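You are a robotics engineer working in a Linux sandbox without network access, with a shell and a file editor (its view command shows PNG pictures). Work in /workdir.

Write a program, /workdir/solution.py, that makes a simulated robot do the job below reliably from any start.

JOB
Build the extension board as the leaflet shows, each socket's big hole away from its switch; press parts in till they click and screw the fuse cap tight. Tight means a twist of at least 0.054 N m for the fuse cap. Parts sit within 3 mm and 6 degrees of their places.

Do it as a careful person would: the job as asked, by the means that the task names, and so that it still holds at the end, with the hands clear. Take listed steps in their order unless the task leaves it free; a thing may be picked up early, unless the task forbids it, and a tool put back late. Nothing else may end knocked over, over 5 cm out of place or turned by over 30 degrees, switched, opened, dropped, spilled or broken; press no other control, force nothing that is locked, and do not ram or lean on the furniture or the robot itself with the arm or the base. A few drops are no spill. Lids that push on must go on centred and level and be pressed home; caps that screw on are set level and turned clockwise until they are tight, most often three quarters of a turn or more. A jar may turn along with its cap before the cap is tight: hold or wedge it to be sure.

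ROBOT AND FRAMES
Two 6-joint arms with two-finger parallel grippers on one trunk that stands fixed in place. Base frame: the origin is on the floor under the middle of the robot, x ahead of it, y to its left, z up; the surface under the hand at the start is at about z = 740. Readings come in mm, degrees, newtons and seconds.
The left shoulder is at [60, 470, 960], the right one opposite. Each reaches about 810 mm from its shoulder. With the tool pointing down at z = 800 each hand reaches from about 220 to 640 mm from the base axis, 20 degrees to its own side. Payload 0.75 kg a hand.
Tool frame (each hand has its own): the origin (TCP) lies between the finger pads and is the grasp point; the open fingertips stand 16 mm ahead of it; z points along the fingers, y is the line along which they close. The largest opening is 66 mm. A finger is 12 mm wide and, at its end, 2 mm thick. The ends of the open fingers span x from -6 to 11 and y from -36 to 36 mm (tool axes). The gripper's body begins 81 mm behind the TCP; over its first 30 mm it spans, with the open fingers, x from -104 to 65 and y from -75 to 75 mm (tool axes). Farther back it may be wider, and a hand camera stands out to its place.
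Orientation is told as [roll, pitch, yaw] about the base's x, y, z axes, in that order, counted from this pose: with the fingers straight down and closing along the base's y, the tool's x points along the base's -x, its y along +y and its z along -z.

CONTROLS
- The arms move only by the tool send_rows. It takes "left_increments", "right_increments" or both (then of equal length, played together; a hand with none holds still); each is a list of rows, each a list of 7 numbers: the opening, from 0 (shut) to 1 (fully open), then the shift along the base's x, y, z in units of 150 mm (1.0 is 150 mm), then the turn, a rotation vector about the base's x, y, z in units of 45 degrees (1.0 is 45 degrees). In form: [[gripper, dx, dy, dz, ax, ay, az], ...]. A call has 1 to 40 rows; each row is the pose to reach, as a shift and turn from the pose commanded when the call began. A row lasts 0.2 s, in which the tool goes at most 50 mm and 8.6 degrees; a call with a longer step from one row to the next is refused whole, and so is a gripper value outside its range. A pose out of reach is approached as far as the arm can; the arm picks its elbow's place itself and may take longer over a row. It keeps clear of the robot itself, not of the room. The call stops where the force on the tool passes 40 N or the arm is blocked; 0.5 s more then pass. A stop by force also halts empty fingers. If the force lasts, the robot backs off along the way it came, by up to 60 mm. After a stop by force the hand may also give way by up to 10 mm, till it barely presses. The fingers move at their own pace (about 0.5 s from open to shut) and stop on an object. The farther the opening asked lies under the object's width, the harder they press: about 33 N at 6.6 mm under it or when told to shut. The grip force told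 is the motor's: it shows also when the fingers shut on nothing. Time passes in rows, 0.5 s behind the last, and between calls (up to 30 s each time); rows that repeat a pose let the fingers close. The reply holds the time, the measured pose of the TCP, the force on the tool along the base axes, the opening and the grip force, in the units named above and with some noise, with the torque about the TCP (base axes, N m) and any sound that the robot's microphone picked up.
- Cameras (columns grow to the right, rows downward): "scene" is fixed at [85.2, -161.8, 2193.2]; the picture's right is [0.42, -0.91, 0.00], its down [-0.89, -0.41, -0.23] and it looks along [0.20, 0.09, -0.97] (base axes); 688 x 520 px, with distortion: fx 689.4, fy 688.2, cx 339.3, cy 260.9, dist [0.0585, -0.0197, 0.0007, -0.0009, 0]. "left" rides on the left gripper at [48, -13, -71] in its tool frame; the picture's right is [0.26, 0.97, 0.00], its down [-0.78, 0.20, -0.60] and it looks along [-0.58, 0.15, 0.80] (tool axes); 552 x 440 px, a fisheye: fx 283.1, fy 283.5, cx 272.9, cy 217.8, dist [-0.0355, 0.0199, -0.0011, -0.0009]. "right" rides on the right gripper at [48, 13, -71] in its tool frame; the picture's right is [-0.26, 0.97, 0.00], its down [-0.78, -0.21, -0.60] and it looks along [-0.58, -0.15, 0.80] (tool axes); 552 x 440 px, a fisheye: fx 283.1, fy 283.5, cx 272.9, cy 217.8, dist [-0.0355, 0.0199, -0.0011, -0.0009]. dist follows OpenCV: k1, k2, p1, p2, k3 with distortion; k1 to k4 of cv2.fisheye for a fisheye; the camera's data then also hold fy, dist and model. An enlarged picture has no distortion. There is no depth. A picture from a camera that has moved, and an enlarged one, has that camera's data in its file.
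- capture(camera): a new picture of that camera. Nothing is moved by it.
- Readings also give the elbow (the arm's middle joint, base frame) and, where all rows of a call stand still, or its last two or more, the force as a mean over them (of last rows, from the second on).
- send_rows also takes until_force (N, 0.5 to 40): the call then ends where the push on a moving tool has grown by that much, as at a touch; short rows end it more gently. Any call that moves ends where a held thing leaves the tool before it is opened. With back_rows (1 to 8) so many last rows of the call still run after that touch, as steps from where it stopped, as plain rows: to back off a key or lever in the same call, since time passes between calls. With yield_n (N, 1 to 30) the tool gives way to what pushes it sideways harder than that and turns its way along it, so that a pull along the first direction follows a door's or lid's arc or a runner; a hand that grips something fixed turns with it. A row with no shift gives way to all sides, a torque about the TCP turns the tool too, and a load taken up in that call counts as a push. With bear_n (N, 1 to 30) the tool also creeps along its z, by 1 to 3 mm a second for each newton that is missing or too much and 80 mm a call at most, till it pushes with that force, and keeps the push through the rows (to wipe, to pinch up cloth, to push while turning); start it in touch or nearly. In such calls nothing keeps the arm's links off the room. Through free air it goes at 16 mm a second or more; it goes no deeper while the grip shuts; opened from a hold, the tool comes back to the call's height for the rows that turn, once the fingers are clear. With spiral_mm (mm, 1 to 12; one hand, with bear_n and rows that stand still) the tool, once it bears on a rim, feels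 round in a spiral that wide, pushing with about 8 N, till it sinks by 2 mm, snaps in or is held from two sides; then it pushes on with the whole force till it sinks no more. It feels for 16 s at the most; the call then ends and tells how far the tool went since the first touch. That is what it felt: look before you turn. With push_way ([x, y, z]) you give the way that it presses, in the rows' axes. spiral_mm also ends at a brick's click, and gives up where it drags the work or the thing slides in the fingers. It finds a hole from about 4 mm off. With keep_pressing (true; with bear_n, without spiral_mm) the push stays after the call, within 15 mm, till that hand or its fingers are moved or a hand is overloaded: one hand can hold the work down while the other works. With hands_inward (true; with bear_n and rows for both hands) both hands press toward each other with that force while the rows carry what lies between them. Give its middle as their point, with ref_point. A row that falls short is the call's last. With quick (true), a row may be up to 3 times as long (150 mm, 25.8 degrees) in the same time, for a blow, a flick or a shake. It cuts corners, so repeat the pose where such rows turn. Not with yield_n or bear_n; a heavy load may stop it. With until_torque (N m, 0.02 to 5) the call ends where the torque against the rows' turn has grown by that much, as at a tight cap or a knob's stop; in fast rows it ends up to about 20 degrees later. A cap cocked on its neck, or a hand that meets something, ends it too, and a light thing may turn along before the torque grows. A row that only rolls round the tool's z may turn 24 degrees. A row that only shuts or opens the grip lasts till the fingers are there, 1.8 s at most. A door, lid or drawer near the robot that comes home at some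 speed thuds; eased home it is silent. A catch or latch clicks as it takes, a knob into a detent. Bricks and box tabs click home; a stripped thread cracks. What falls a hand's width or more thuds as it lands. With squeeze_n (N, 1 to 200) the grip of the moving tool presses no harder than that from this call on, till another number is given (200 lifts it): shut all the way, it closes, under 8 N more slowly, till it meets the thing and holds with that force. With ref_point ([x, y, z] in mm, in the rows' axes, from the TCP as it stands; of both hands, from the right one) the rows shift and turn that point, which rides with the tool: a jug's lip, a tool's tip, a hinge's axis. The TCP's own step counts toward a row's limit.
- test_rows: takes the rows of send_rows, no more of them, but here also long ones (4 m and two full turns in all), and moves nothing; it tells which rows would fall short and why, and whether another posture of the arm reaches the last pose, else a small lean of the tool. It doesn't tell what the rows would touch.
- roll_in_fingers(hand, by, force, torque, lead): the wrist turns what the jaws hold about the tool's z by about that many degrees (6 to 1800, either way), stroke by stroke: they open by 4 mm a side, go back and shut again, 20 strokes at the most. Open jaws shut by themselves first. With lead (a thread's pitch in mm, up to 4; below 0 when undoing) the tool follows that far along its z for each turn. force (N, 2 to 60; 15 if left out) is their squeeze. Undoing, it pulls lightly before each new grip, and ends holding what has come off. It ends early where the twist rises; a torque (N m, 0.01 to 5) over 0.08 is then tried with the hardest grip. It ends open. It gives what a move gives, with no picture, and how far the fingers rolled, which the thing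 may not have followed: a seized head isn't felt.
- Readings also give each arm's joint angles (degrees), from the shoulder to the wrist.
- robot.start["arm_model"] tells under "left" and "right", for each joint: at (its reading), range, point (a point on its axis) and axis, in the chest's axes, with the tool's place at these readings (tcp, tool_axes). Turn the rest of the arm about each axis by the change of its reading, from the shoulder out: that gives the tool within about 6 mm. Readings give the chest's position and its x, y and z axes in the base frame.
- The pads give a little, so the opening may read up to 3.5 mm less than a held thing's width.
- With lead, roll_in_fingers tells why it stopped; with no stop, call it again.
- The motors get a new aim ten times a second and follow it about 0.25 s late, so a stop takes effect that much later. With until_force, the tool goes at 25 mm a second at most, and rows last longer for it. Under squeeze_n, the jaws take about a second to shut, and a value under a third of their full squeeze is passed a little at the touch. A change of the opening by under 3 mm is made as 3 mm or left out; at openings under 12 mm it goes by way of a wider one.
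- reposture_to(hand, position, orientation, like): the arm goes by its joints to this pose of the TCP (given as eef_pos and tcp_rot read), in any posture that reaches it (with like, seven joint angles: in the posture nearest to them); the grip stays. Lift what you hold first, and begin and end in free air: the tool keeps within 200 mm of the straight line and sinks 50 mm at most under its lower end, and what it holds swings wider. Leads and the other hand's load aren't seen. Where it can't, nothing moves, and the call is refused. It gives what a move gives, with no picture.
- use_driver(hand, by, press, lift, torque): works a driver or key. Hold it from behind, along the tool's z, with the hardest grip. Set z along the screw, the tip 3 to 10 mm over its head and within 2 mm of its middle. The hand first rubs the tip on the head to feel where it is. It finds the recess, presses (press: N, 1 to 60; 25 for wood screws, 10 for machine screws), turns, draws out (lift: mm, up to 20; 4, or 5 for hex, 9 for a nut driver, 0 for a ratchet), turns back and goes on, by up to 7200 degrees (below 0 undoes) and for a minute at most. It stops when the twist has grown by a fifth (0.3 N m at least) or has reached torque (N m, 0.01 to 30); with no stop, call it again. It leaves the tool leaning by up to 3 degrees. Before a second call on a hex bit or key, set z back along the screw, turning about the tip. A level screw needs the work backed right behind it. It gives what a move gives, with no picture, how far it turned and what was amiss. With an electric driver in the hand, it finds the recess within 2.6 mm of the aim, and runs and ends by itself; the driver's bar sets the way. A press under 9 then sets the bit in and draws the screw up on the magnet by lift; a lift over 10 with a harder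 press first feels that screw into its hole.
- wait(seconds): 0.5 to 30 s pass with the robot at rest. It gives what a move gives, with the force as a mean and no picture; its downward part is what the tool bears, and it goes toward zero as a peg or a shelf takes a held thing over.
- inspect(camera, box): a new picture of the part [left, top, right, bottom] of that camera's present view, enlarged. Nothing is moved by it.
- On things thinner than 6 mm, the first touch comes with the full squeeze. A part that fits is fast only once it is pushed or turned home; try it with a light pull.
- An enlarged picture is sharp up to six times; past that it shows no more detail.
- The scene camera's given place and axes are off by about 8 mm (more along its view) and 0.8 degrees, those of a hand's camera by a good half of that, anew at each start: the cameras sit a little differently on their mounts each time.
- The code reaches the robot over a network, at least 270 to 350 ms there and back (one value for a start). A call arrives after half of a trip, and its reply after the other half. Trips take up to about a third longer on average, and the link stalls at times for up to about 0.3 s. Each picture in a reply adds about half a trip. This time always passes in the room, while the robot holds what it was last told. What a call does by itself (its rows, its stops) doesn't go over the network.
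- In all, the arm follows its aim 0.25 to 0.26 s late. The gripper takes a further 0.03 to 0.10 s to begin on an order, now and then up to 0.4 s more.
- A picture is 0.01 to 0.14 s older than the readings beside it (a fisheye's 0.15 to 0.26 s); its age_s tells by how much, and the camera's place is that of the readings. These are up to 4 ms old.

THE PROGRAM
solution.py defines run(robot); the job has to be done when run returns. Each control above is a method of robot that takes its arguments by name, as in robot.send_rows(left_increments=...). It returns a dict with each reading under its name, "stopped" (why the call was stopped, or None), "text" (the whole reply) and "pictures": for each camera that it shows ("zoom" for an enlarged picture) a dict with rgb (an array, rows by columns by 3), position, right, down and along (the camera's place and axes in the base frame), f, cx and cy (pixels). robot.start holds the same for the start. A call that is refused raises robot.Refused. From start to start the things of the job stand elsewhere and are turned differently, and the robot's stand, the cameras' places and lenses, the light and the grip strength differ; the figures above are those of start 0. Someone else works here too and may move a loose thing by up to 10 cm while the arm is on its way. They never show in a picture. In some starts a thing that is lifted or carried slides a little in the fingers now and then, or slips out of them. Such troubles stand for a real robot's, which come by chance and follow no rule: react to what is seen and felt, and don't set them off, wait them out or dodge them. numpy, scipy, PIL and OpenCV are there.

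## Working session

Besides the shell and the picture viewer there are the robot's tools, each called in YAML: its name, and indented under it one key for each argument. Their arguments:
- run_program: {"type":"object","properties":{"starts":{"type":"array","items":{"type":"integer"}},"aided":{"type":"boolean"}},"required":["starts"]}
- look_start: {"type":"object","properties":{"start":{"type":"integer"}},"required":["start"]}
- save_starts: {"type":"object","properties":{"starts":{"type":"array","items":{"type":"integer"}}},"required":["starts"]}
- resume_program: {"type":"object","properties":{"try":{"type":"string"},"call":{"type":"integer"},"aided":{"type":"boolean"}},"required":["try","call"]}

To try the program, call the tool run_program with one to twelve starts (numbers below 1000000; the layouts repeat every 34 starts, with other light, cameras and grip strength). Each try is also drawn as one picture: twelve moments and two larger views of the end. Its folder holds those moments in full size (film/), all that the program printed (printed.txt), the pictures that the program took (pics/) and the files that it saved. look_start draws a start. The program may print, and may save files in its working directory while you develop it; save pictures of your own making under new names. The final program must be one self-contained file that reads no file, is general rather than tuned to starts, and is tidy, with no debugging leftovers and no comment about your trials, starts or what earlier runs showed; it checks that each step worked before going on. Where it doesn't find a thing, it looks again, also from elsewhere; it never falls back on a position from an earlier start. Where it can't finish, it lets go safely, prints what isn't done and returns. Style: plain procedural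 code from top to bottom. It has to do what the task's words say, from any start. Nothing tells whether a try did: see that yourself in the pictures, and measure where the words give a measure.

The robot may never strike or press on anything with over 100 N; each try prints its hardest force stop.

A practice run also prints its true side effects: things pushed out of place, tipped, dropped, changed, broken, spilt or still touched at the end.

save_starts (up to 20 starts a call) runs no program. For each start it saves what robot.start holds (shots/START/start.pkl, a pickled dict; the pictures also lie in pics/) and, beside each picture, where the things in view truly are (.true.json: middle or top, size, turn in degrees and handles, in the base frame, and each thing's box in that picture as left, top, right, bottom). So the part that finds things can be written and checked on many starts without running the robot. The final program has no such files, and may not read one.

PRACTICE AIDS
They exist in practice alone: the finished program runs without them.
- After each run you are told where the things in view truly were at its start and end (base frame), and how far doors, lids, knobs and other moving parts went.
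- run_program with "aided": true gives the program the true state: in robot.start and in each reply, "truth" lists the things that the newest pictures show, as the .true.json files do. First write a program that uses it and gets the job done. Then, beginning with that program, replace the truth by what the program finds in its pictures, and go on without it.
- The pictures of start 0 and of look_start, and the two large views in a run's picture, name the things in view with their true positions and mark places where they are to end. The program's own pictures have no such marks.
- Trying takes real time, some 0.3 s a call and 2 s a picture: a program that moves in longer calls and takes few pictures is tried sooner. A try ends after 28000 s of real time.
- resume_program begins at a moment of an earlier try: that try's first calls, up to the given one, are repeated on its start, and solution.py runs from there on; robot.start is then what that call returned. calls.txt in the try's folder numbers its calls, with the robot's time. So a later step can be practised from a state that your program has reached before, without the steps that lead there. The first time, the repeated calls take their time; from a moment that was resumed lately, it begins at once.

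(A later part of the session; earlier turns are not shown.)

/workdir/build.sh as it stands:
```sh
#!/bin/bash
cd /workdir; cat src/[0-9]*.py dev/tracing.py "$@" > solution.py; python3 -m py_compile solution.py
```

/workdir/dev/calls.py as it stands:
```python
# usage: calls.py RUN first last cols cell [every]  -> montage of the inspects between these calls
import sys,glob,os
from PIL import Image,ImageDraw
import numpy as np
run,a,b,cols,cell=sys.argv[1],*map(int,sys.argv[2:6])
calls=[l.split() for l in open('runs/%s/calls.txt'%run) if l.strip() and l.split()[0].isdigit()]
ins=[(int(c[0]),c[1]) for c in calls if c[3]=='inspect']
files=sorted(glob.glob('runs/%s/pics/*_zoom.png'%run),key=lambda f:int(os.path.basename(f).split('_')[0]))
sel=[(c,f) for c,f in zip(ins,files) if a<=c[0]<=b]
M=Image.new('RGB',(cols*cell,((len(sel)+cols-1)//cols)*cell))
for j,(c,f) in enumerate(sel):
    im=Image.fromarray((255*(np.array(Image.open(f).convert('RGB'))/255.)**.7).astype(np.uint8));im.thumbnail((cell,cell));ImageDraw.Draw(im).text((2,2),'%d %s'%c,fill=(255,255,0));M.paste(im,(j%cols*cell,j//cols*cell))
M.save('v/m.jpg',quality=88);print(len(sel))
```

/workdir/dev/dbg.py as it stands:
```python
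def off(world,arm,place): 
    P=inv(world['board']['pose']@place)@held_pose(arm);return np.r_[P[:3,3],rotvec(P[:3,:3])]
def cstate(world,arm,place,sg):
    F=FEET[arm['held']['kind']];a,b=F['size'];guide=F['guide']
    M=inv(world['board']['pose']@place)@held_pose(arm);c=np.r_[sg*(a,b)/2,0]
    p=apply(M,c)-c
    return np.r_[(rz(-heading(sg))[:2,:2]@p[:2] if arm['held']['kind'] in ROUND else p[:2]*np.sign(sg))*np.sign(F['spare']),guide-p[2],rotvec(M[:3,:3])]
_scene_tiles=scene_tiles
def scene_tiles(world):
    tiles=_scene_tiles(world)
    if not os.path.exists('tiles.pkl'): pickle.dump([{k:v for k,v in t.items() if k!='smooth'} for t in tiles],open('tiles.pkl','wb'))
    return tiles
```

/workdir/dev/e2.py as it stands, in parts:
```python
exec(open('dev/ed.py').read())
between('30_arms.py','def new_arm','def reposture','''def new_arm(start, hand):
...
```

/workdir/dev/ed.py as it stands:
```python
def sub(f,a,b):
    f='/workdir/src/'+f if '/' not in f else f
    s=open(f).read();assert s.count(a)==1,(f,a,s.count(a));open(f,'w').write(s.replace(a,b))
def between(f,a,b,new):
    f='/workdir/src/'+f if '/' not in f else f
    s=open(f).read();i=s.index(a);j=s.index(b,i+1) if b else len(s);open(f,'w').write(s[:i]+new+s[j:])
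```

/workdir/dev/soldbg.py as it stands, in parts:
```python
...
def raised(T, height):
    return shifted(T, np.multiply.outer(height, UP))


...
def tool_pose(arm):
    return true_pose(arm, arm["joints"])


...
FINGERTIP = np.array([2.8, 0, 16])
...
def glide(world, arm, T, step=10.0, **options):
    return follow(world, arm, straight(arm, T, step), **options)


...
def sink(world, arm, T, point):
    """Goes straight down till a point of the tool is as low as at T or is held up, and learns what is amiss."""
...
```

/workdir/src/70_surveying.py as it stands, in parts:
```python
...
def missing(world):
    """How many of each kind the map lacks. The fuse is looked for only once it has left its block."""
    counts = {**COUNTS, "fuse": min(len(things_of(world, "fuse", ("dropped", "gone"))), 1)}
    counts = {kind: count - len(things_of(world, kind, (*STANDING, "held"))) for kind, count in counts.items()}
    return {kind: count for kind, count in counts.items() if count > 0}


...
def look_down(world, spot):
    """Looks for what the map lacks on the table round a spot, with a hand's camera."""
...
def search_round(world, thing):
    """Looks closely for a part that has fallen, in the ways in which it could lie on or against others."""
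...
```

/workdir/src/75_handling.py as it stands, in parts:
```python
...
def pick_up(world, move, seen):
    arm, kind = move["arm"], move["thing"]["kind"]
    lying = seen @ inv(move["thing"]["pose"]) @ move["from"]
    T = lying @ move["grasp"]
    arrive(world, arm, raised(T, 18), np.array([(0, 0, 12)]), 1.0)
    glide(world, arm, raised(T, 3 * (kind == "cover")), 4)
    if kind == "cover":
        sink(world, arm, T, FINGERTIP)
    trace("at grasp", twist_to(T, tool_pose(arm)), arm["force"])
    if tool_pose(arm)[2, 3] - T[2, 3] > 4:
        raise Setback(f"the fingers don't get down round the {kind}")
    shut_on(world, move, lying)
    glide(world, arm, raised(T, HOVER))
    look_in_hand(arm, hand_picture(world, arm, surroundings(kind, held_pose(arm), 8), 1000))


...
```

```bash
cd /workdir; cat src/70_surveying.py
```

```text
# ---------------------------------------------------------------- the map of the table
# A thing is loose, held, seated in the board, dropped, or gone from where the map had it.

WALL = 530
SEARCH_SPOTS = [(x, y, TABLE) for x in (310, 530) for y in (-340, -120, 100, 320, 520)]


def board_model(world, but=None):
    """The board as it is built so far. What lies under the frame is too dim to be of use."""
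    seated = [thing for thing in world["things"] if thing["state"] == "seated" and thing is not but]
    faces = FACES["shell"]
    if any(thing["kind"] == "frame" for thing in seated):
        faces = SHELL_WALL + patch(rectangle(260, 104), 20, "shade")
        seated = [thing for thing in seated if thing["place"][2, 3] > 20]
    return solid(faces + [face for thing in seated for face in placed(FACES[thing["kind"]], thing["place"])])


def move_board(world, T):
    world["board"]["pose"] = T
    for thing in world["things"]:
        if thing["state"] == "seated":
            thing["pose"] = T @ thing["place"]


def things_of(world, kind, states=("loose",)):
    return [thing for thing in world["things"] if thing["kind"] == kind and thing["state"] in states]


def missing(world):
    """How many of each kind the map lacks. The fuse is looked for only once it has left its block."""
    counts = {**COUNTS, "fuse": min(len(things_of(world, "fuse", ("dropped", "gone"))), 1)}
    counts = {kind: count - len(things_of(world, kind, (*STANDING, "held"))) for kind, count in counts.items()}
    return {kind: count for kind, count in counts.items() if count > 0}


def scene_view(world):
    return add_contrast(top_view(scene_tiles(world), WORK_LOW, WORK_HIGH))


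def survey(world, view):
    """Makes the first map."""
    world["things"] = find_things(view, {"shell": 1, "cover": 1, "frame": 1, "block": 1})
    if not things_of(world, "shell"):
        raise Setback("the board's shell isn't to be seen")
    world["board"], world["leaflet"] = world["things"][0], find_leaflet(view)
    world["home"], world["wall"] = world["board"]["pose"], world["board"]["pose"][1, 3] + WALL
    fence_off(world, view)
    world["things"] += find_things(view, missing(world))
    points = np.vstack([surroundings(thing["kind"], thing["pose"], 0)[:, :2] for thing in world["things"]])
    outline = cv2.convexHull(np.rint(points - MAP_LOW)[:, ::-1].astype(np.int32))
    world["table"] = cv2.fillConvexPoly(np.zeros(MAP_SIZE, np.uint8), outline, 1) > 0
    world["room"] = room_heights(world)


def find_board(world, view):
    """Finds the board anew, wherever it has got to."""
    model, T = board_model(world), world["board"]["pose"]
    fit = locate(view, model, T, spread((3, 3, 0.5), (0.2, 0.2, 1.5)), reaches=(3, 2))
    if not fit or fit["score"] < 0.55:
        merit, T = max(matches(view, "shell", model, (0, 0), 3), key=lambda match: match[0], default=(0, T))
        trace("board anew", merit, twist_to(world["board"]["pose"], T))
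        if merit > 0.55:
            move_board(world, settled("shell", T, view["pose"][:3, 3]))


def is_there(world, thing):
    """True if a close look from above shows the thing. The map then has it as it is seen."""
    outline = surroundings(thing["kind"], thing["pose"], 0)
    arm = bring_camera(world, outline, 160 + np.ptp(outline, axis=0).max() / 3)
    seen = arm and look_at(world, arm, thing)
    if seen is not None:
        thing.update(pose=seen, doubted=False, proven=thing["state"] == "gone", state="loose")
    return seen is not None


def add_from(world, view):
    """Looks for what the map lacks in a view."""
    fence_off(world, view)
    for thing in world["things"]:
        if thing["state"] in STANDING:
            cover_up(view, silhouette(view, thing))
    for _ in range(4):
        found = find_things(view, missing(world), None)
        if not found:
            return
        trace("found", missing(world), [(t["kind"], t["pose"][:2, 3].round(), round(t["merit"], 2)) for t in found], picture=view)
        world["things"] += [thing for thing in found if is_there(world, thing)]


def look_down(world, spot):
    """Looks for what the map lacks on the table round a spot, with a hand's camera."""
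    spot = np.array(spot, float)
    arm = bring_camera(world, spot + frame_points(-110, 110, -110, 110, 0, 40), 300)
    if arm is None:
        return
    picture = hand_picture(world, arm, frame_points(*(spot[[0, 0, 1, 1]] + (-180, 180, -180, 180)), TABLE, 40))
    hidden = draw(picture, [fingers(arm)], (0, 0, *picture["rgb"].shape[1::-1]))[1] > 0
    picture["rgb"] = picture["rgb"] * ~hidden[..., None]
    view = top_view([picture], spot[:2] - 180, spot[:2] + 180)
    view["covered"] &= cv2.erode(view["rgb"].max(2), np.ones((7, 7))) > 0
    add_from(world, add_contrast(view))


def laid_on(heights, kind, T):
    """The pose in which a part comes to lie on a map of heights if it sinks from T and tilts a little."""
    centre = pose(p=apply(T, middle(kind)))
    points = apply(T, body_points(kind, 7))
    ground = heights[tuple(np.clip(points[:, :2] - MAP_LOW, 0, MAP_SIZE - 1).astype(int).T)]
    rise_of_points = np.c_[np.ones(len(points)), points[:, :2] - centre[:2, 3]]
    height, slope_x, slope_y = linprog((1, 0, 0), -rise_of_points, points[:, 2] - ground,
                                       bounds=[(None, None), (-0.3, 0.3), (-0.3, 0.3)]).x
    return centre @ pose(rot(np.array([slope_y, -slope_x, 0]) / DEG), UP * height) @ inv(centre) @ T


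def borne(heights, kind, fits):
    """The fits in which a part neither sinks into this map of heights nor floats above it."""
    fits = list(filter(None, fits))
    poses = np.reshape([fit["pose"] for fit in fits], (-1, 4, 4))
    sunk = clearances([cv2.erode(heights, np.ones((11, 11)))], poses, MODELS[kind]["points"])[0] < -5
    floating = clearances([heights], poses, body_points(kind, 4))[0] > 8
    return list(itertools.compress(fits, ~sunk & ~floating))


def search_round(world, thing):
    """Looks closely for a part that has fallen, in the ways in which it could lie on or against others."""
    kind, spot = thing["kind"], np.r_[centre_of(thing)[:2], TABLE]
    model, reach = MODELS[kind], 60 + np.ptp(surroundings(kind, thing["pose"], 0)[:, :2], axis=0).max() / 2
    region = spot + frame_points(-reach, reach, -reach, reach, 30, 30)
    arm = bring_camera(world, region, 130 + reach)
    if arm is None:
        return
    picture, heights = hand_picture(world, arm, region), relief(world)[0]
    others, swing = [fingers(arm), *neighbours(world, thing, 400)], (3, 3, 5) if kind in LONG else (10, 10, 18)

    def fitted(guess):
        covariance = about(guess, apply(guess, middle(kind)), (10, 10, 5), swing)
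        return locate(picture, model, guess, covariance, [fingers(arm)], good=0)

    yaws = range(-24, 25, 12) if kind in PLATES else range(0, 180, 15) if kind in LONG else range(0, 360, 45)
    guesses = [at(*spot + (x, y, 0), heading(thing["pose"][:3, 0]) + yaw) @ resting(kind, rest)
               for rest in RESTS[kind][:3] for yaw in yaws for x, y in itertools.product(range(-60, 61, 24), repeat=2)]
    fits = [fitted(thing["pose"])] + [fitted(laid_on(heights, kind, guess)) for guess in guesses]
    fits = sifted(picture, model, [fit for fit in fits if fit and fit["score"] > 0.4], others)
    fits += sifted(picture, model, [fitted(laid_on(heights, kind, fit["pose"])) for fit in fits[:30]], others)
    fits = sorted(borne(heights, kind, fits), key=lambda fit: -fit["merit"] * min(len(fit["matched"]) / 300, 1))
    trace("round", kind, [round(fit["score"], 2) for fit in fits[:8]], picture=picture, fits=fits[:1])
    for fit in fits[:2]:
        found = {"kind": kind, "pose": fit["pose"], "state": "loose", "propped": True}
        if is_there(world, found):
            return world["things"].append(found)


def remap(world):
    """Brings the map up to date: with the scene camera, then with the hands' cameras."""
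    park(world)
    view = scene_view(world)
    find_board(world, view)
    world["things"] = [thing for thing in world["things"] if thing["state"] != "loose" or not thing.get("block")]
    for thing in world["things"]:
        if thing["state"] == "gone" or thing["state"] == "loose" and thing is not world["board"] and (
                thing["doubted"] or likeness(view, MODELS[thing["kind"]], thing["pose"]) < 0.6):
            if not is_there(world, thing):
                thing["state"] = "gone"
    add_from(world, view)
    for thing in [thing for thing in world["things"] if thing["state"] in ("dropped", "gone")]:
        if thing["kind"] in missing(world):
            look_down(world, (*centre_of(thing)[:2], TABLE))
        if thing["kind"] in missing(world) and (thing["state"] == "dropped" or thing.get("propped")):
            search_round(world, thing)
    for spot in SEARCH_SPOTS:
        if missing(world):
            look_down(world, spot)
    world["things"] = [thing for thing in world["things"]
                       if thing["state"] in (*STANDING, "held") or thing["kind"] in missing(world).keys() - {"fuse"}]
    if not things_of(world, "fuse", (*STANDING, "held")):
        world["things"] += [{"kind": "fuse", "pose": block["pose"] @ FUSE_IN_BLOCK, "state": "loose", "block": block}
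                            for block in things_of(world, "block")]
```

```bash
cd /workdir; cat src/45_finding.py
```

```text
# ---------------------------------------------------------------- finding things on the table

COUNTS = {kind: 4 if kind in ("socket", "switch") else 1 for kind in MODELS}
LEAFLET_WIDTH = 430
STANDING = ("loose", "seated")
ROUND = ("holder", "lamp", "fuse", "cap")
PLATES = ("frame", "cover")
LONG = (*RAIL_PLACES, *PLATES)
# How each kind can rest: (tilt, turn about its own axis before the tilt), the usual way first.
RESTS = {kind: [(0, 0)] for kind in MODELS} | {kind: [(0, 0), (100.3, 90), (180, 0)] for kind in RAIL_PLACES} | {
    "switch": [(82.9, 0), (0, 0), (81.1, 90), (180, 0)],
    "charger": [(82.9, 0), (0, 0), (81.1, 90), (180, 0)],
    "socket": [(0, 0), (180, 0), (76, 0), (76, 180), (81.1, 90), (81.1, -90)],
    "surge guard": [(0, 0), (90, 0), (90, 90)],
    "holder": [(90, 0), (0, 0)],
    "lamp": [(90, 0), (0, 0), (180, 0)],
    "fuse": [(90, 0)],
    "cap": [(0, 0), (90, 0), (180, 0)]}


def bounds(kind):
    points = MODELS[kind]["points"]
    return points.min(0), points.max(0)


def middle(kind):
    return np.mean(bounds(kind), 0)


def body_points(kind, spacing):
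    """Points all through the box that holds a part."""
    lines = (np.linspace(a, b, int((b - a) / spacing) + 2) for a, b in zip(*bounds(kind)))
    return np.array(list(itertools.product(*lines)))


def resting(kind, rest):
    """The pose of a part that rests on z = 0, with its middle over the origin."""
    R = ry(rest[0]) @ rz(rest[1])
    lowest = 0 if kind == "frame" else (MODELS[kind]["points"] @ R[2]).min()
    return pose(R, (*-(R @ middle(kind))[:2], -lowest))


def centre_of(thing):
    return apply(thing["pose"], middle(thing["kind"]))


def tint(rgb):
    """How colours differ from the bare table's, in brightness and in hue."""
    return (np.sqrt(rgb / COLOURS["table"]) - 1).astype(np.float32) @ OPPONENT


def sharpened(contrast):
    """Weakens what has soft edges, as shadows have."""
    return contrast - 0.7 * cv2.GaussianBlur(contrast, (0, 0), 3, borderType=cv2.BORDER_CONSTANT)


def table_spot(view, pixel):
    eye = view["pose"][:3, 3]
    return eye[:2] - (pixel - view["centre"])[..., ::-1] * (eye[2] - TABLE) / view["f"]


def add_contrast(view):
    """Takes the light and the table's own colour out of a top view, and marks the table's top in it."""
    size = view["rgb"].shape[1::-1]
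    small = cv2.resize(view["smooth"], None, fx=1 / 6, fy=1 / 6, interpolation=cv2.INTER_AREA) + 1
    covered = cv2.resize(view["covered"] * 1.0, small.shape[1::-1], interpolation=cv2.INTER_AREA) > 0.99
    table = np.median(small[covered], 0) if covered.any() else COLOURS["table"]
    covered &= np.linalg.norm(tint(small / table * COLOURS["table"])[..., 1:], axis=2) < 0.1
    for tolerance in (0.3, 0.15, 0.1, 0.07):
        bare = (covered & (np.linalg.norm(tint(small / table * COLOURS["table"]), axis=2) < tolerance))[..., None]
        table = ((cv2.GaussianBlur(small * bare, (0, 0), 8) + 1e-3 * table)
                 / (cv2.GaussianBlur(np.float32(bare), (0, 0), 8)[..., None] + 1e-3))
    top = cv2.findNonZero(cv2.morphologyEx(np.uint8(bare), cv2.MORPH_OPEN, np.ones((5, 5))))
    view["on table"] = np.zeros(size[::-1], np.uint8)
    if top is not None:
        cv2.fillConvexPoly(view["on table"], cv2.convexHull(top) * 6 + 3, 1)
    view["contrast"] = tint(view["smooth"] / cv2.resize(table, size) * COLOURS["table"]) * view["covered"][..., None]
    return view


def template(view, model, T, border):
    """A part's expected contrast, the pixels that count (it and a border), and their window."""
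    pixels = project(view, apply(T, model["points"]))[0]
    window = (*(pixels.min(0) - border - 1).astype(int), *(pixels.max(0) + border + 2).astype(int))
    _, faces, colours, _, _ = draw(view, [(model, T)], window)
    mask = cv2.dilate(np.float32(faces > 0), cv2.getStructuringElement(cv2.MORPH_ELLIPSE, (2 * border + 1,) * 2))
    return cv2.GaussianBlur(tint(colours)[faces], (0, 0), 0.8) * mask[..., None], mask, window


def crop(image, window):
    x0, y0, x1, y1 = window
    return cv2.warpAffine(image, np.float32([[1, 0, -x0], [0, 1, -y0]]), (int(x1 - x0), int(y1 - y0)),
                          flags=cv2.INTER_NEAREST)


def likeness(view, model, T):
    """1 where the view shows just this part in this pose, 0 where it shows bare table."""
    expected, mask, window = template(view, model, T, 3)
    seen = crop(view["contrast"], window) * mask[..., None]
    expected *= np.maximum(crop(np.float32(view["covered"]), window), 0.5)[..., None]
    return 2 * np.sum(seen * expected) / (np.sum(seen ** 2) + np.sum(expected ** 2))


def candidates(view, model, rest, yaws):
    """Poses at which templates of a part in this resting pose match the view, the best first."""
    size = np.ptp(model["points"], axis=0)
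    scale = 4 if size[1] > 100 else 3 if size[0] > 100 else 2
    contrast = sharpened(cv2.resize(view["contrast"], None, fx=1 / scale, fy=1 / scale, interpolation=cv2.INTER_AREA))
    coarse = {"f": view["f"] / scale, "centre": (view["centre"] + 0.5) / scale - 0.5, "pose": view["pose"]}
    energy = (contrast ** 2).sum(2)
    allowed = cv2.resize(cv2.erode(view["on table"], np.ones((13, 13))), energy.shape[::-1],
                         interpolation=cv2.INTER_NEAREST)
    cell = int(coarse["f"] * min(8 / size[2], 0.5))
    found = []
    for v in range(0, energy.shape[0], cell):
        for u in range(0, energy.shape[1], cell):
            shape = np.array(energy[v:v + cell, u:u + cell].shape[::-1])
            if (energy * allowed)[max(v - 8, 0):v + cell + 8, max(u - 8, 0):u + cell + 8].max() < 0.05:
                continue
            spot = table_spot(coarse, (u, v) + shape // 2)
            scores = []
            for yaw in yaws:
                expected, mask, window = template(coarse, model, at(*spot, TABLE, yaw) @ rest, 2)
                expected = sharpened(expected) * mask[..., None]
                window = window + np.r_[-(shape // 2), shape - 1 - shape // 2]
                cross = cv2.matchTemplate(crop(contrast, window), expected, cv2.TM_CCORR)
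                power = cv2.matchTemplate(crop(energy, window), mask, cv2.TM_CCORR)
                scores.append(2 * cross / (power + np.sum(expected ** 2)))
            best = np.max(scores, 0) * allowed[v:v + cell, u:u + cell]
            for row, column in np.argwhere((best > 0.3) & (best == cv2.dilate(best, np.ones((9, 9))))):
                spot = table_spot(coarse, np.array([u + column, v + row]))
                yaw = yaws[np.argmax([score[row, column] for score in scores])]
                found.append((best[row, column], at(*spot, TABLE, yaw) @ rest))
    return [T for _, T in sorted(found, key=lambda match: -match[0])]


def lookalikes(kind, T):
    """This pose and those that look much like it."""
    if kind == "socket":
        return list(T @ pose(rz(np.arange(0, 360, 45))))
    if kind == "block":
        return list(T @ pose(rz([0, 180])))
    if kind in ("charger", "switch") and abs(T[2, 2]) < 0.7:
        pivot = pose(p=apply(T, (0, 0, 8 if kind == "charger" else 22)))
        return [T, pivot @ pose(rz(180)) @ inv(pivot) @ T]
    return [T]


def matches(view, kind, model, rest, count):
    """The best few places of a part in a view, fitted to the edges there: (merit, pose) for each."""
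    size = np.ptp(model["points"], axis=0)
    yaws = np.arange(0, 180 if kind in (*RAIL_PLACES, "surge guard") and rest[0] % 180 == 0 else 360,
                     360 if kind in ROUND and rest[0] % 180 == 0 else 15 if size[0] < 100 else 3 if size[1] < 20 else 6)
    tried = []
    for T in candidates(view, model, resting(kind, rest), yaws):
        if len(tried) < count and all(norm((T - other)[:3, 3]) > size[0] / 5 + 4 for other in tried):
            tried.append(T)
    fits = [refine(view, model, T, T, spread((5, 5, 2), (1, 1, 8)), reaches=(6, 3, 2))
            for rough in tried for T in lookalikes(kind, rough)]
    if size[0] > 100:
        fits += [locate(view, model, T, spread((3, 3, 1), (0.6, 0.6, 2)), reaches=(3, 2)) for T in tried]
    return [((likeness(view, model, fit["pose"]) + fit["score"]) / 2, fit["pose"]) for fit in fits if fit]


def settled(kind, T, eye):
    """The nearest pose in which a part rests on the table, along the line of sight."""
    rest = min((resting(kind, rest) for rest in RESTS[kind]), key=lambda rest: rest_error(kind, rest, T))
    centre, height = apply(T, middle(kind)), TABLE + apply(rest, middle(kind))[2]
    centre = eye + (centre - eye) * (height - eye[2]) / (centre[2] - eye[2])
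    if kind in ROUND:
        yaw = heading(T[:3, 2]) if abs(rest[2, 2]) < 0.5 else 0
    else:
        yaw = heading((T[:3, :3] @ rest[:3, :3].T)[:, 0])
    return at(*centre[:2], TABLE, yaw) @ rest


def rest_error(kind, rest, T):
    return abs(rest[2, 2] - T[2, 2]) if kind in ROUND else norm(rest[2, :3] - T[2, :3])


def cover_up(view, outline):
    """Blanks what is explained already, so that no other part is found in it."""
    hull = cv2.convexHull(np.rint(outline).astype(np.int32))
    cv2.fillConvexPoly(view["contrast"], hull, (0, 0, 0))
    cv2.polylines(view["contrast"], [hull], True, (0, 0, 0), 3)


def silhouette(view, thing):
    return project(view, apply(thing["pose"], MODELS[thing["kind"]]["points"]))[0]


def find_leaflet(view):
    """The middle of the leaflet's foot, with x pointing behind it: the nearest long edge with light behind."""
    light = cv2.blur(view["contrast"][..., 0], (5, 1))
    edge = np.float32(np.roll(light, 2, 0) - np.roll(light, -2, 0) > 0.06)
    lines = []
    for yaw in np.arange(-20, 20, 0.5):
        x, y = np.mgrid[540:820, -500:800]
        spots = apply(at(0, 0, TABLE, yaw), np.stack([x, y, 0 * x], -1))
        cover = cv2.blur(cv2.remap(edge, project(view, spots)[0].astype(np.float32), None, cv2.INTER_NEAREST),
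                         (LEAFLET_WIDTH, 1), borderType=cv2.BORDER_CONSTANT)
        lines += [(cover[k].max(), at(0, 0, TABLE, yaw) @ at(x[k, 0], y[0, cover[k].argmax()], 0))
                  for k in np.argsort(-cover.max(1))[:12]]
    best = max(cover for cover, _ in lines)
    if best < 0.5:
        raise Setback("the leaflet isn't to be seen")
    return min((foot for cover, foot in lines if cover > 0.92 * best), key=lambda foot: foot[0, 3])


def fence_off(world, view):
    """Nothing is looked for at the robot's stand or the wall, nor on or behind the leaflet, which shows all parts."""
    side = LEAFLET_WIDTH / 2
    leaflet = apply(world["leaflet"], [(x, y, z) for x, z in ((5, 0), (400, 0), (75, 140)) for y in (-side, side)])
    wall = box_corners((0, world["wall"] - 20, TABLE), (1000, world["wall"] + 500, TABLE))
    for outline in (leaflet, wall, box_corners((0, -700, TABLE), (190, 900, TABLE))):
        cv2.fillConvexPoly(view["on table"], cv2.convexHull(np.rint(project(view, outline)[0]).astype(np.int32)), 0)


def find_things(view, wanted, rests=1):
    """Finds up to so many of each kind, in so many ways of resting. Large kinds could hide small ones."""
    found = []
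    for kinds in (["shell"], ["cover", "frame", "block"], [*RAIL_PLACES, "socket"],
                  ["surge guard", "switch", "holder", "charger", "lamp", "cap"], ["fuse"]):
        ranked = [(merit, T, kind, likeness(view, MODELS[kind], T))
                  for kind in kinds if wanted.get(kind) for rest in RESTS[kind][:rests]
                  for merit, T in matches(view, kind, MODELS[kind], rest, wanted[kind] + 11 + 60 // len(wanted) ** 2)]
        for merit, T, kind, whole in sorted(ranked, key=lambda match: -match[0]):
            lacking = sum(thing["kind"] == kind for thing in found) < wanted[kind]
            if lacking and merit > (0.55 if kind == "shell" else 0.6) and likeness(view, MODELS[kind], T) > whole - 0.1:
                found.append({"kind": kind, "pose": settled(kind, T, view["pose"][:3, 3]), "state": "loose",
                              "doubted": merit < 0.8, "merit": merit})
                cover_up(view, silhouette(view, found[-1]))
    return found
```

```bash
cd /workdir; python3 - <<'E'
exec(open('dev/ed.py').read())
sub('src/70_surveying.py','''            look_down(world, spot)
    world["things"] = [thing for thing in world["things"]
''','''            look_down(world, spot)
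    for thing in [thing for thing in world["things"] if thing["state"] == "gone" and not thing.get("propped")]:
        if thing["kind"] in missing(world):
            search_round(world, thing)
    world["things"] = [thing for thing in world["things"]
''')
E
awk '$2>1480 && $2<1900' runs/074_start78/calls.txt | tr '\n' ';' | sed 's/ s send_rows/ R/g; s/ s inspect/ i/g' | cut -c1-2600
```

```text
687 1482.2 R;688 1483.8 R;689 1486.1 R;690 1486.4 i;691 1492.0 R;692 1492.3 i;693 1495.3 R;694 1497.3 R;695 1498.3 R;696 1500.0 R;697 1502.3 R;698 1508.5 R;699 1508.8 i;700 1511.8 R;701 1514.0 R;702 1515.6 R;703 1518.0 R;704 1518.4 i;705 1525.0 R;706 1525.4 i;707 1528.4 R;708 1530.5 R;709 1531.5 R;710 1532.9 R;711 1535.1 R;712 1541.9 R;713 1542.2 i;714 1545.3 R;715 1548.0 R;716 1550.2 R;717 1551.8 R;718 1554.0 R;719 1554.3 i;720 1561.5 R;721 1561.9 i;722 1566.2 R;723 1566.5 i;724 1570.1 R;725 1571.6 R;726 1572.6 R;727 1573.8 R;728 1575.5 R;729 1577.2 R;730 1578.8 R;731 1580.2 R;732 1581.3 R;733 1581.6 i;734 1582.0 i;735 1584.6 R;736 1586.4 R;737 1587.6 R;738 1589.3 R;739 1591.6 R;740 1598.7 R;741 1599.1 i;742 1599.5 i;743 1600.0 i;744 1600.4 i;745 1603.7 R;746 1606.3 R;747 1608.5 R;748 1610.7 R;749 1617.2 R;750 1617.5 i;751 1618.1 i;752 1618.5 i;753 1619.0 i;754 1619.5 i;755 1620.0 i;756 1620.5 i;757 1620.9 i;758 1626.8 R;759 1627.2 i;760 1627.6 i;761 1633.9 R;762 1640.7 R;763 1641.0 i;764 1641.5 i;765 1642.0 i;766 1642.4 i;767 1646.0 R;768 1648.6 R;769 1651.2 R;770 1653.5 R;771 1655.1 R;772 1657.5 R;773 1657.8 i;774 1660.8 R;775 1661.1 i;776 1661.6 i;777 1662.0 i;778 1662.5 i;779 1666.1 R;780 1668.1 R;781 1669.2 R;782 1670.6 R;783 1672.8 R;784 1679.6 R;785 1683.5 R;786 1683.8 i;787 1684.3 i;788 1684.8 i;789 1685.2 i;790 1688.5 R;791 1690.8 R;792 1692.4 R;793 1694.9 R;794 1695.2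 i;795 1699.4 R;796 1699.7 i;797 1700.1 i;798 1700.6 i;799 1701.1 i;800 1704.5 R;801 1706.4 R;802 1706.7 i;803 1707.2 i;804 1707.8 i;805 1708.2 i;806 1712.8 R;807 1715.5 R;808 1716.9 R;809 1717.9 R;810 1718.9 R;811 1719.2 i;812 1719.7 i;813 1720.2 i;814 1720.6 i;815 1724.5 R;816 1726.8 R;817 1731.4 R;818 1731.7 i;819 1732.3 i;820 1740.8 R;821 1741.1 i;822 1744.2 R;823 1746.9 R;824 1748.5 R;825 1750.4 R;826 1752.2 R;827 1753.4 R;828 1755.6 R;829 1757.9 R;830 1758.3 i;831 1758.7 i;832 1762.3 R;833 1765.0 R;834 1767.6 R;835 1769.8 R;836 1771.5 R;837 1773.8 R;838 1774.2 i;839 1780.2 R;840 1780.5 i;841 1784.7 R;842 1785.1 i;843 1788.6 R;844 1790.0 R;845 1791.3 R;846 1792.9 R;847 1794.7 R;848 1796.4 R;849 1797.8 R;850 1798.9 R;851 1799.2 i;852 1801.6 R;853 1803.8 R;854 1804.2 i;855 1812.4 R;856 1816.9 R;857 1817.2 i;858 1820.1 R;859 1822.3 R;860 1824.0 R;861 1826.4 R;862 1826.7 i;863 1829.6 R;864 1829.9 i;865 1833.0 R;866 1835.0 R;867 1836.0 R;868 1837.5 R;869 1839.8 R;870 1843.8 R;871 1848.7 R;872 1849.0 i;873 1852.0 R;874 1854.6 R;875 1857.3 R;876 1859.5 R;877 1861.1 R;878 1863.3 R;879 1863.6 i;880 1869.0 R;881 1869.3 i;882 1872.7 R;883 1873.1 i;884 1876.8 R;885 1879.5 R;886 1882.1 R;
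```

```bash
cd /workdir; python3 dev/calls.py 074_start78 741 773 6 280
```

```text
19
```

View /workdir/v/m.jpg

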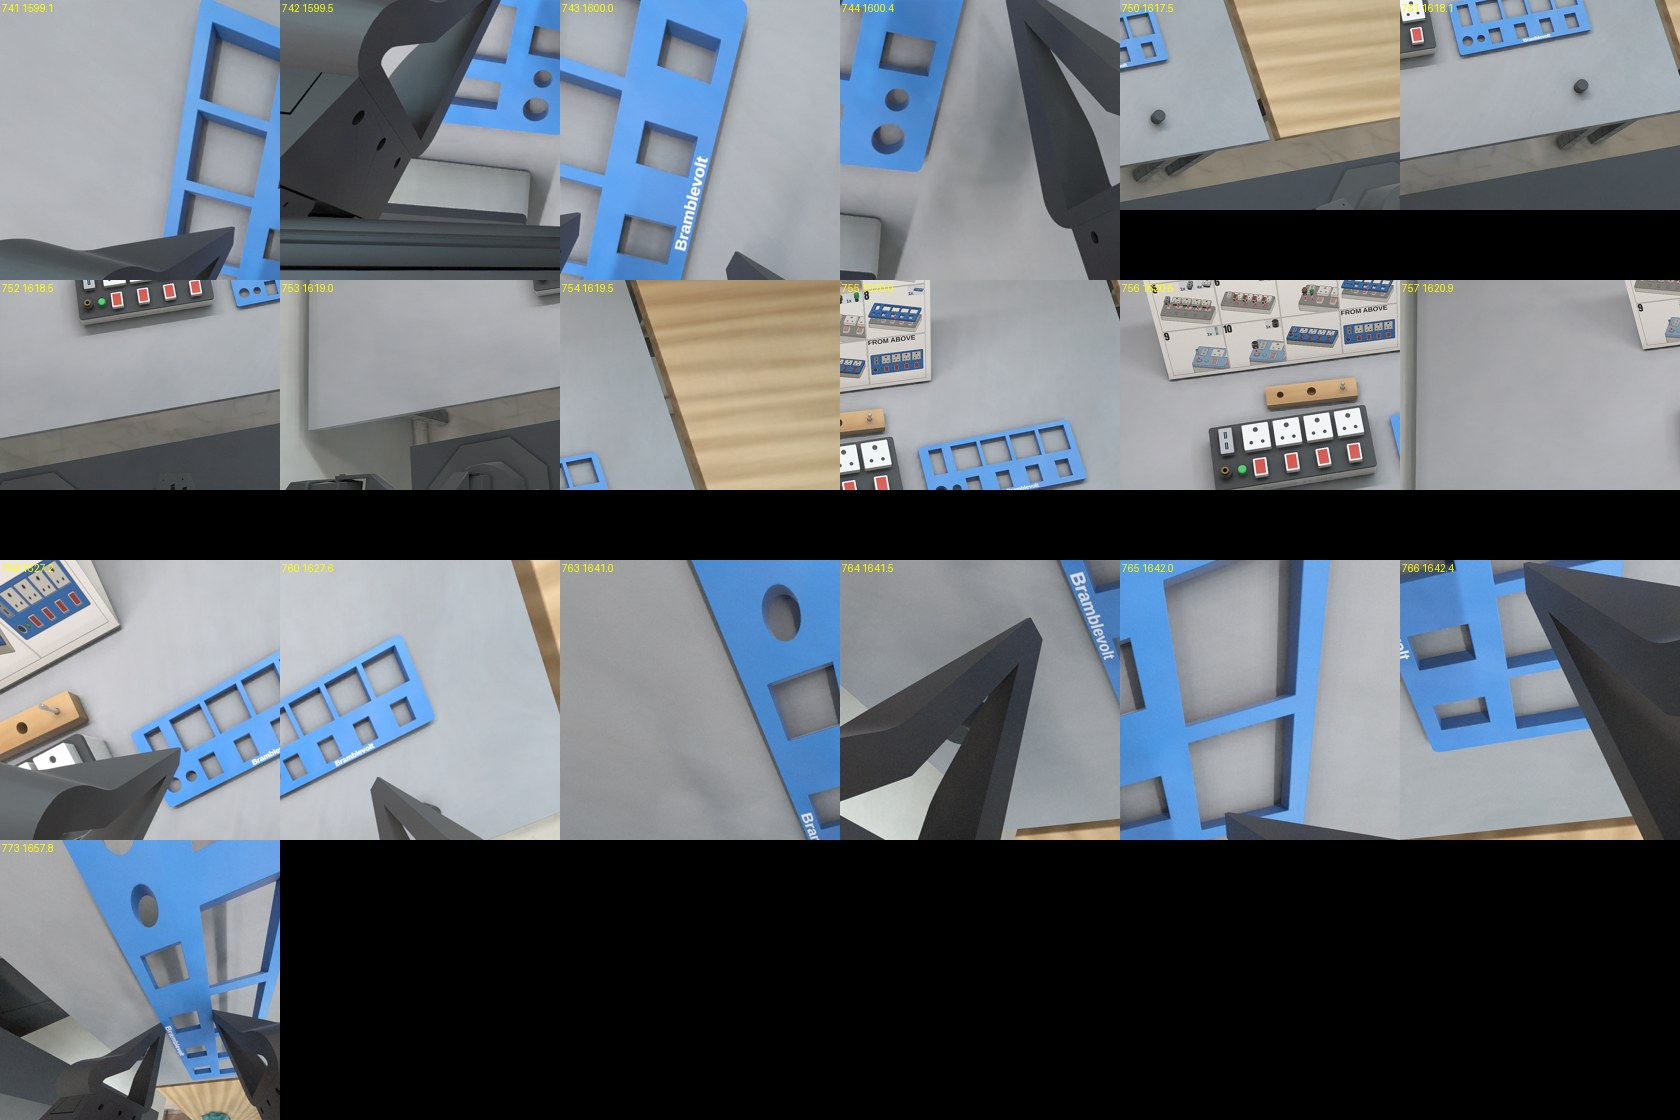

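```bash
cd /workdir; python3 - <<'E'
exec(open('dev/ed.py').read())
sub('src/75_handling.py','''    glide(world, arm, raised(T, 3 * (kind == "cover")), 4)
    if kind == "cover":
        sink(world, arm, T, FINGERTIP)
''','''    if kind == "cover":
        glide(world, arm, raised(T, 3), 4)
        sink(world, arm, T, FINGERTIP)
    else:
        glide(world, arm, T, 4)
''')
sub('src/75_handling.py','''    if tool_pose(arm)[2, 3] - T[2, 3] > 4:''','''    if tool_pose(arm)[2, 3] - T[2, 3] > (2.5 if kind == "cover" else 4):''')
E
./build.sh dev/dbg.py
```

```text
(no output)
```

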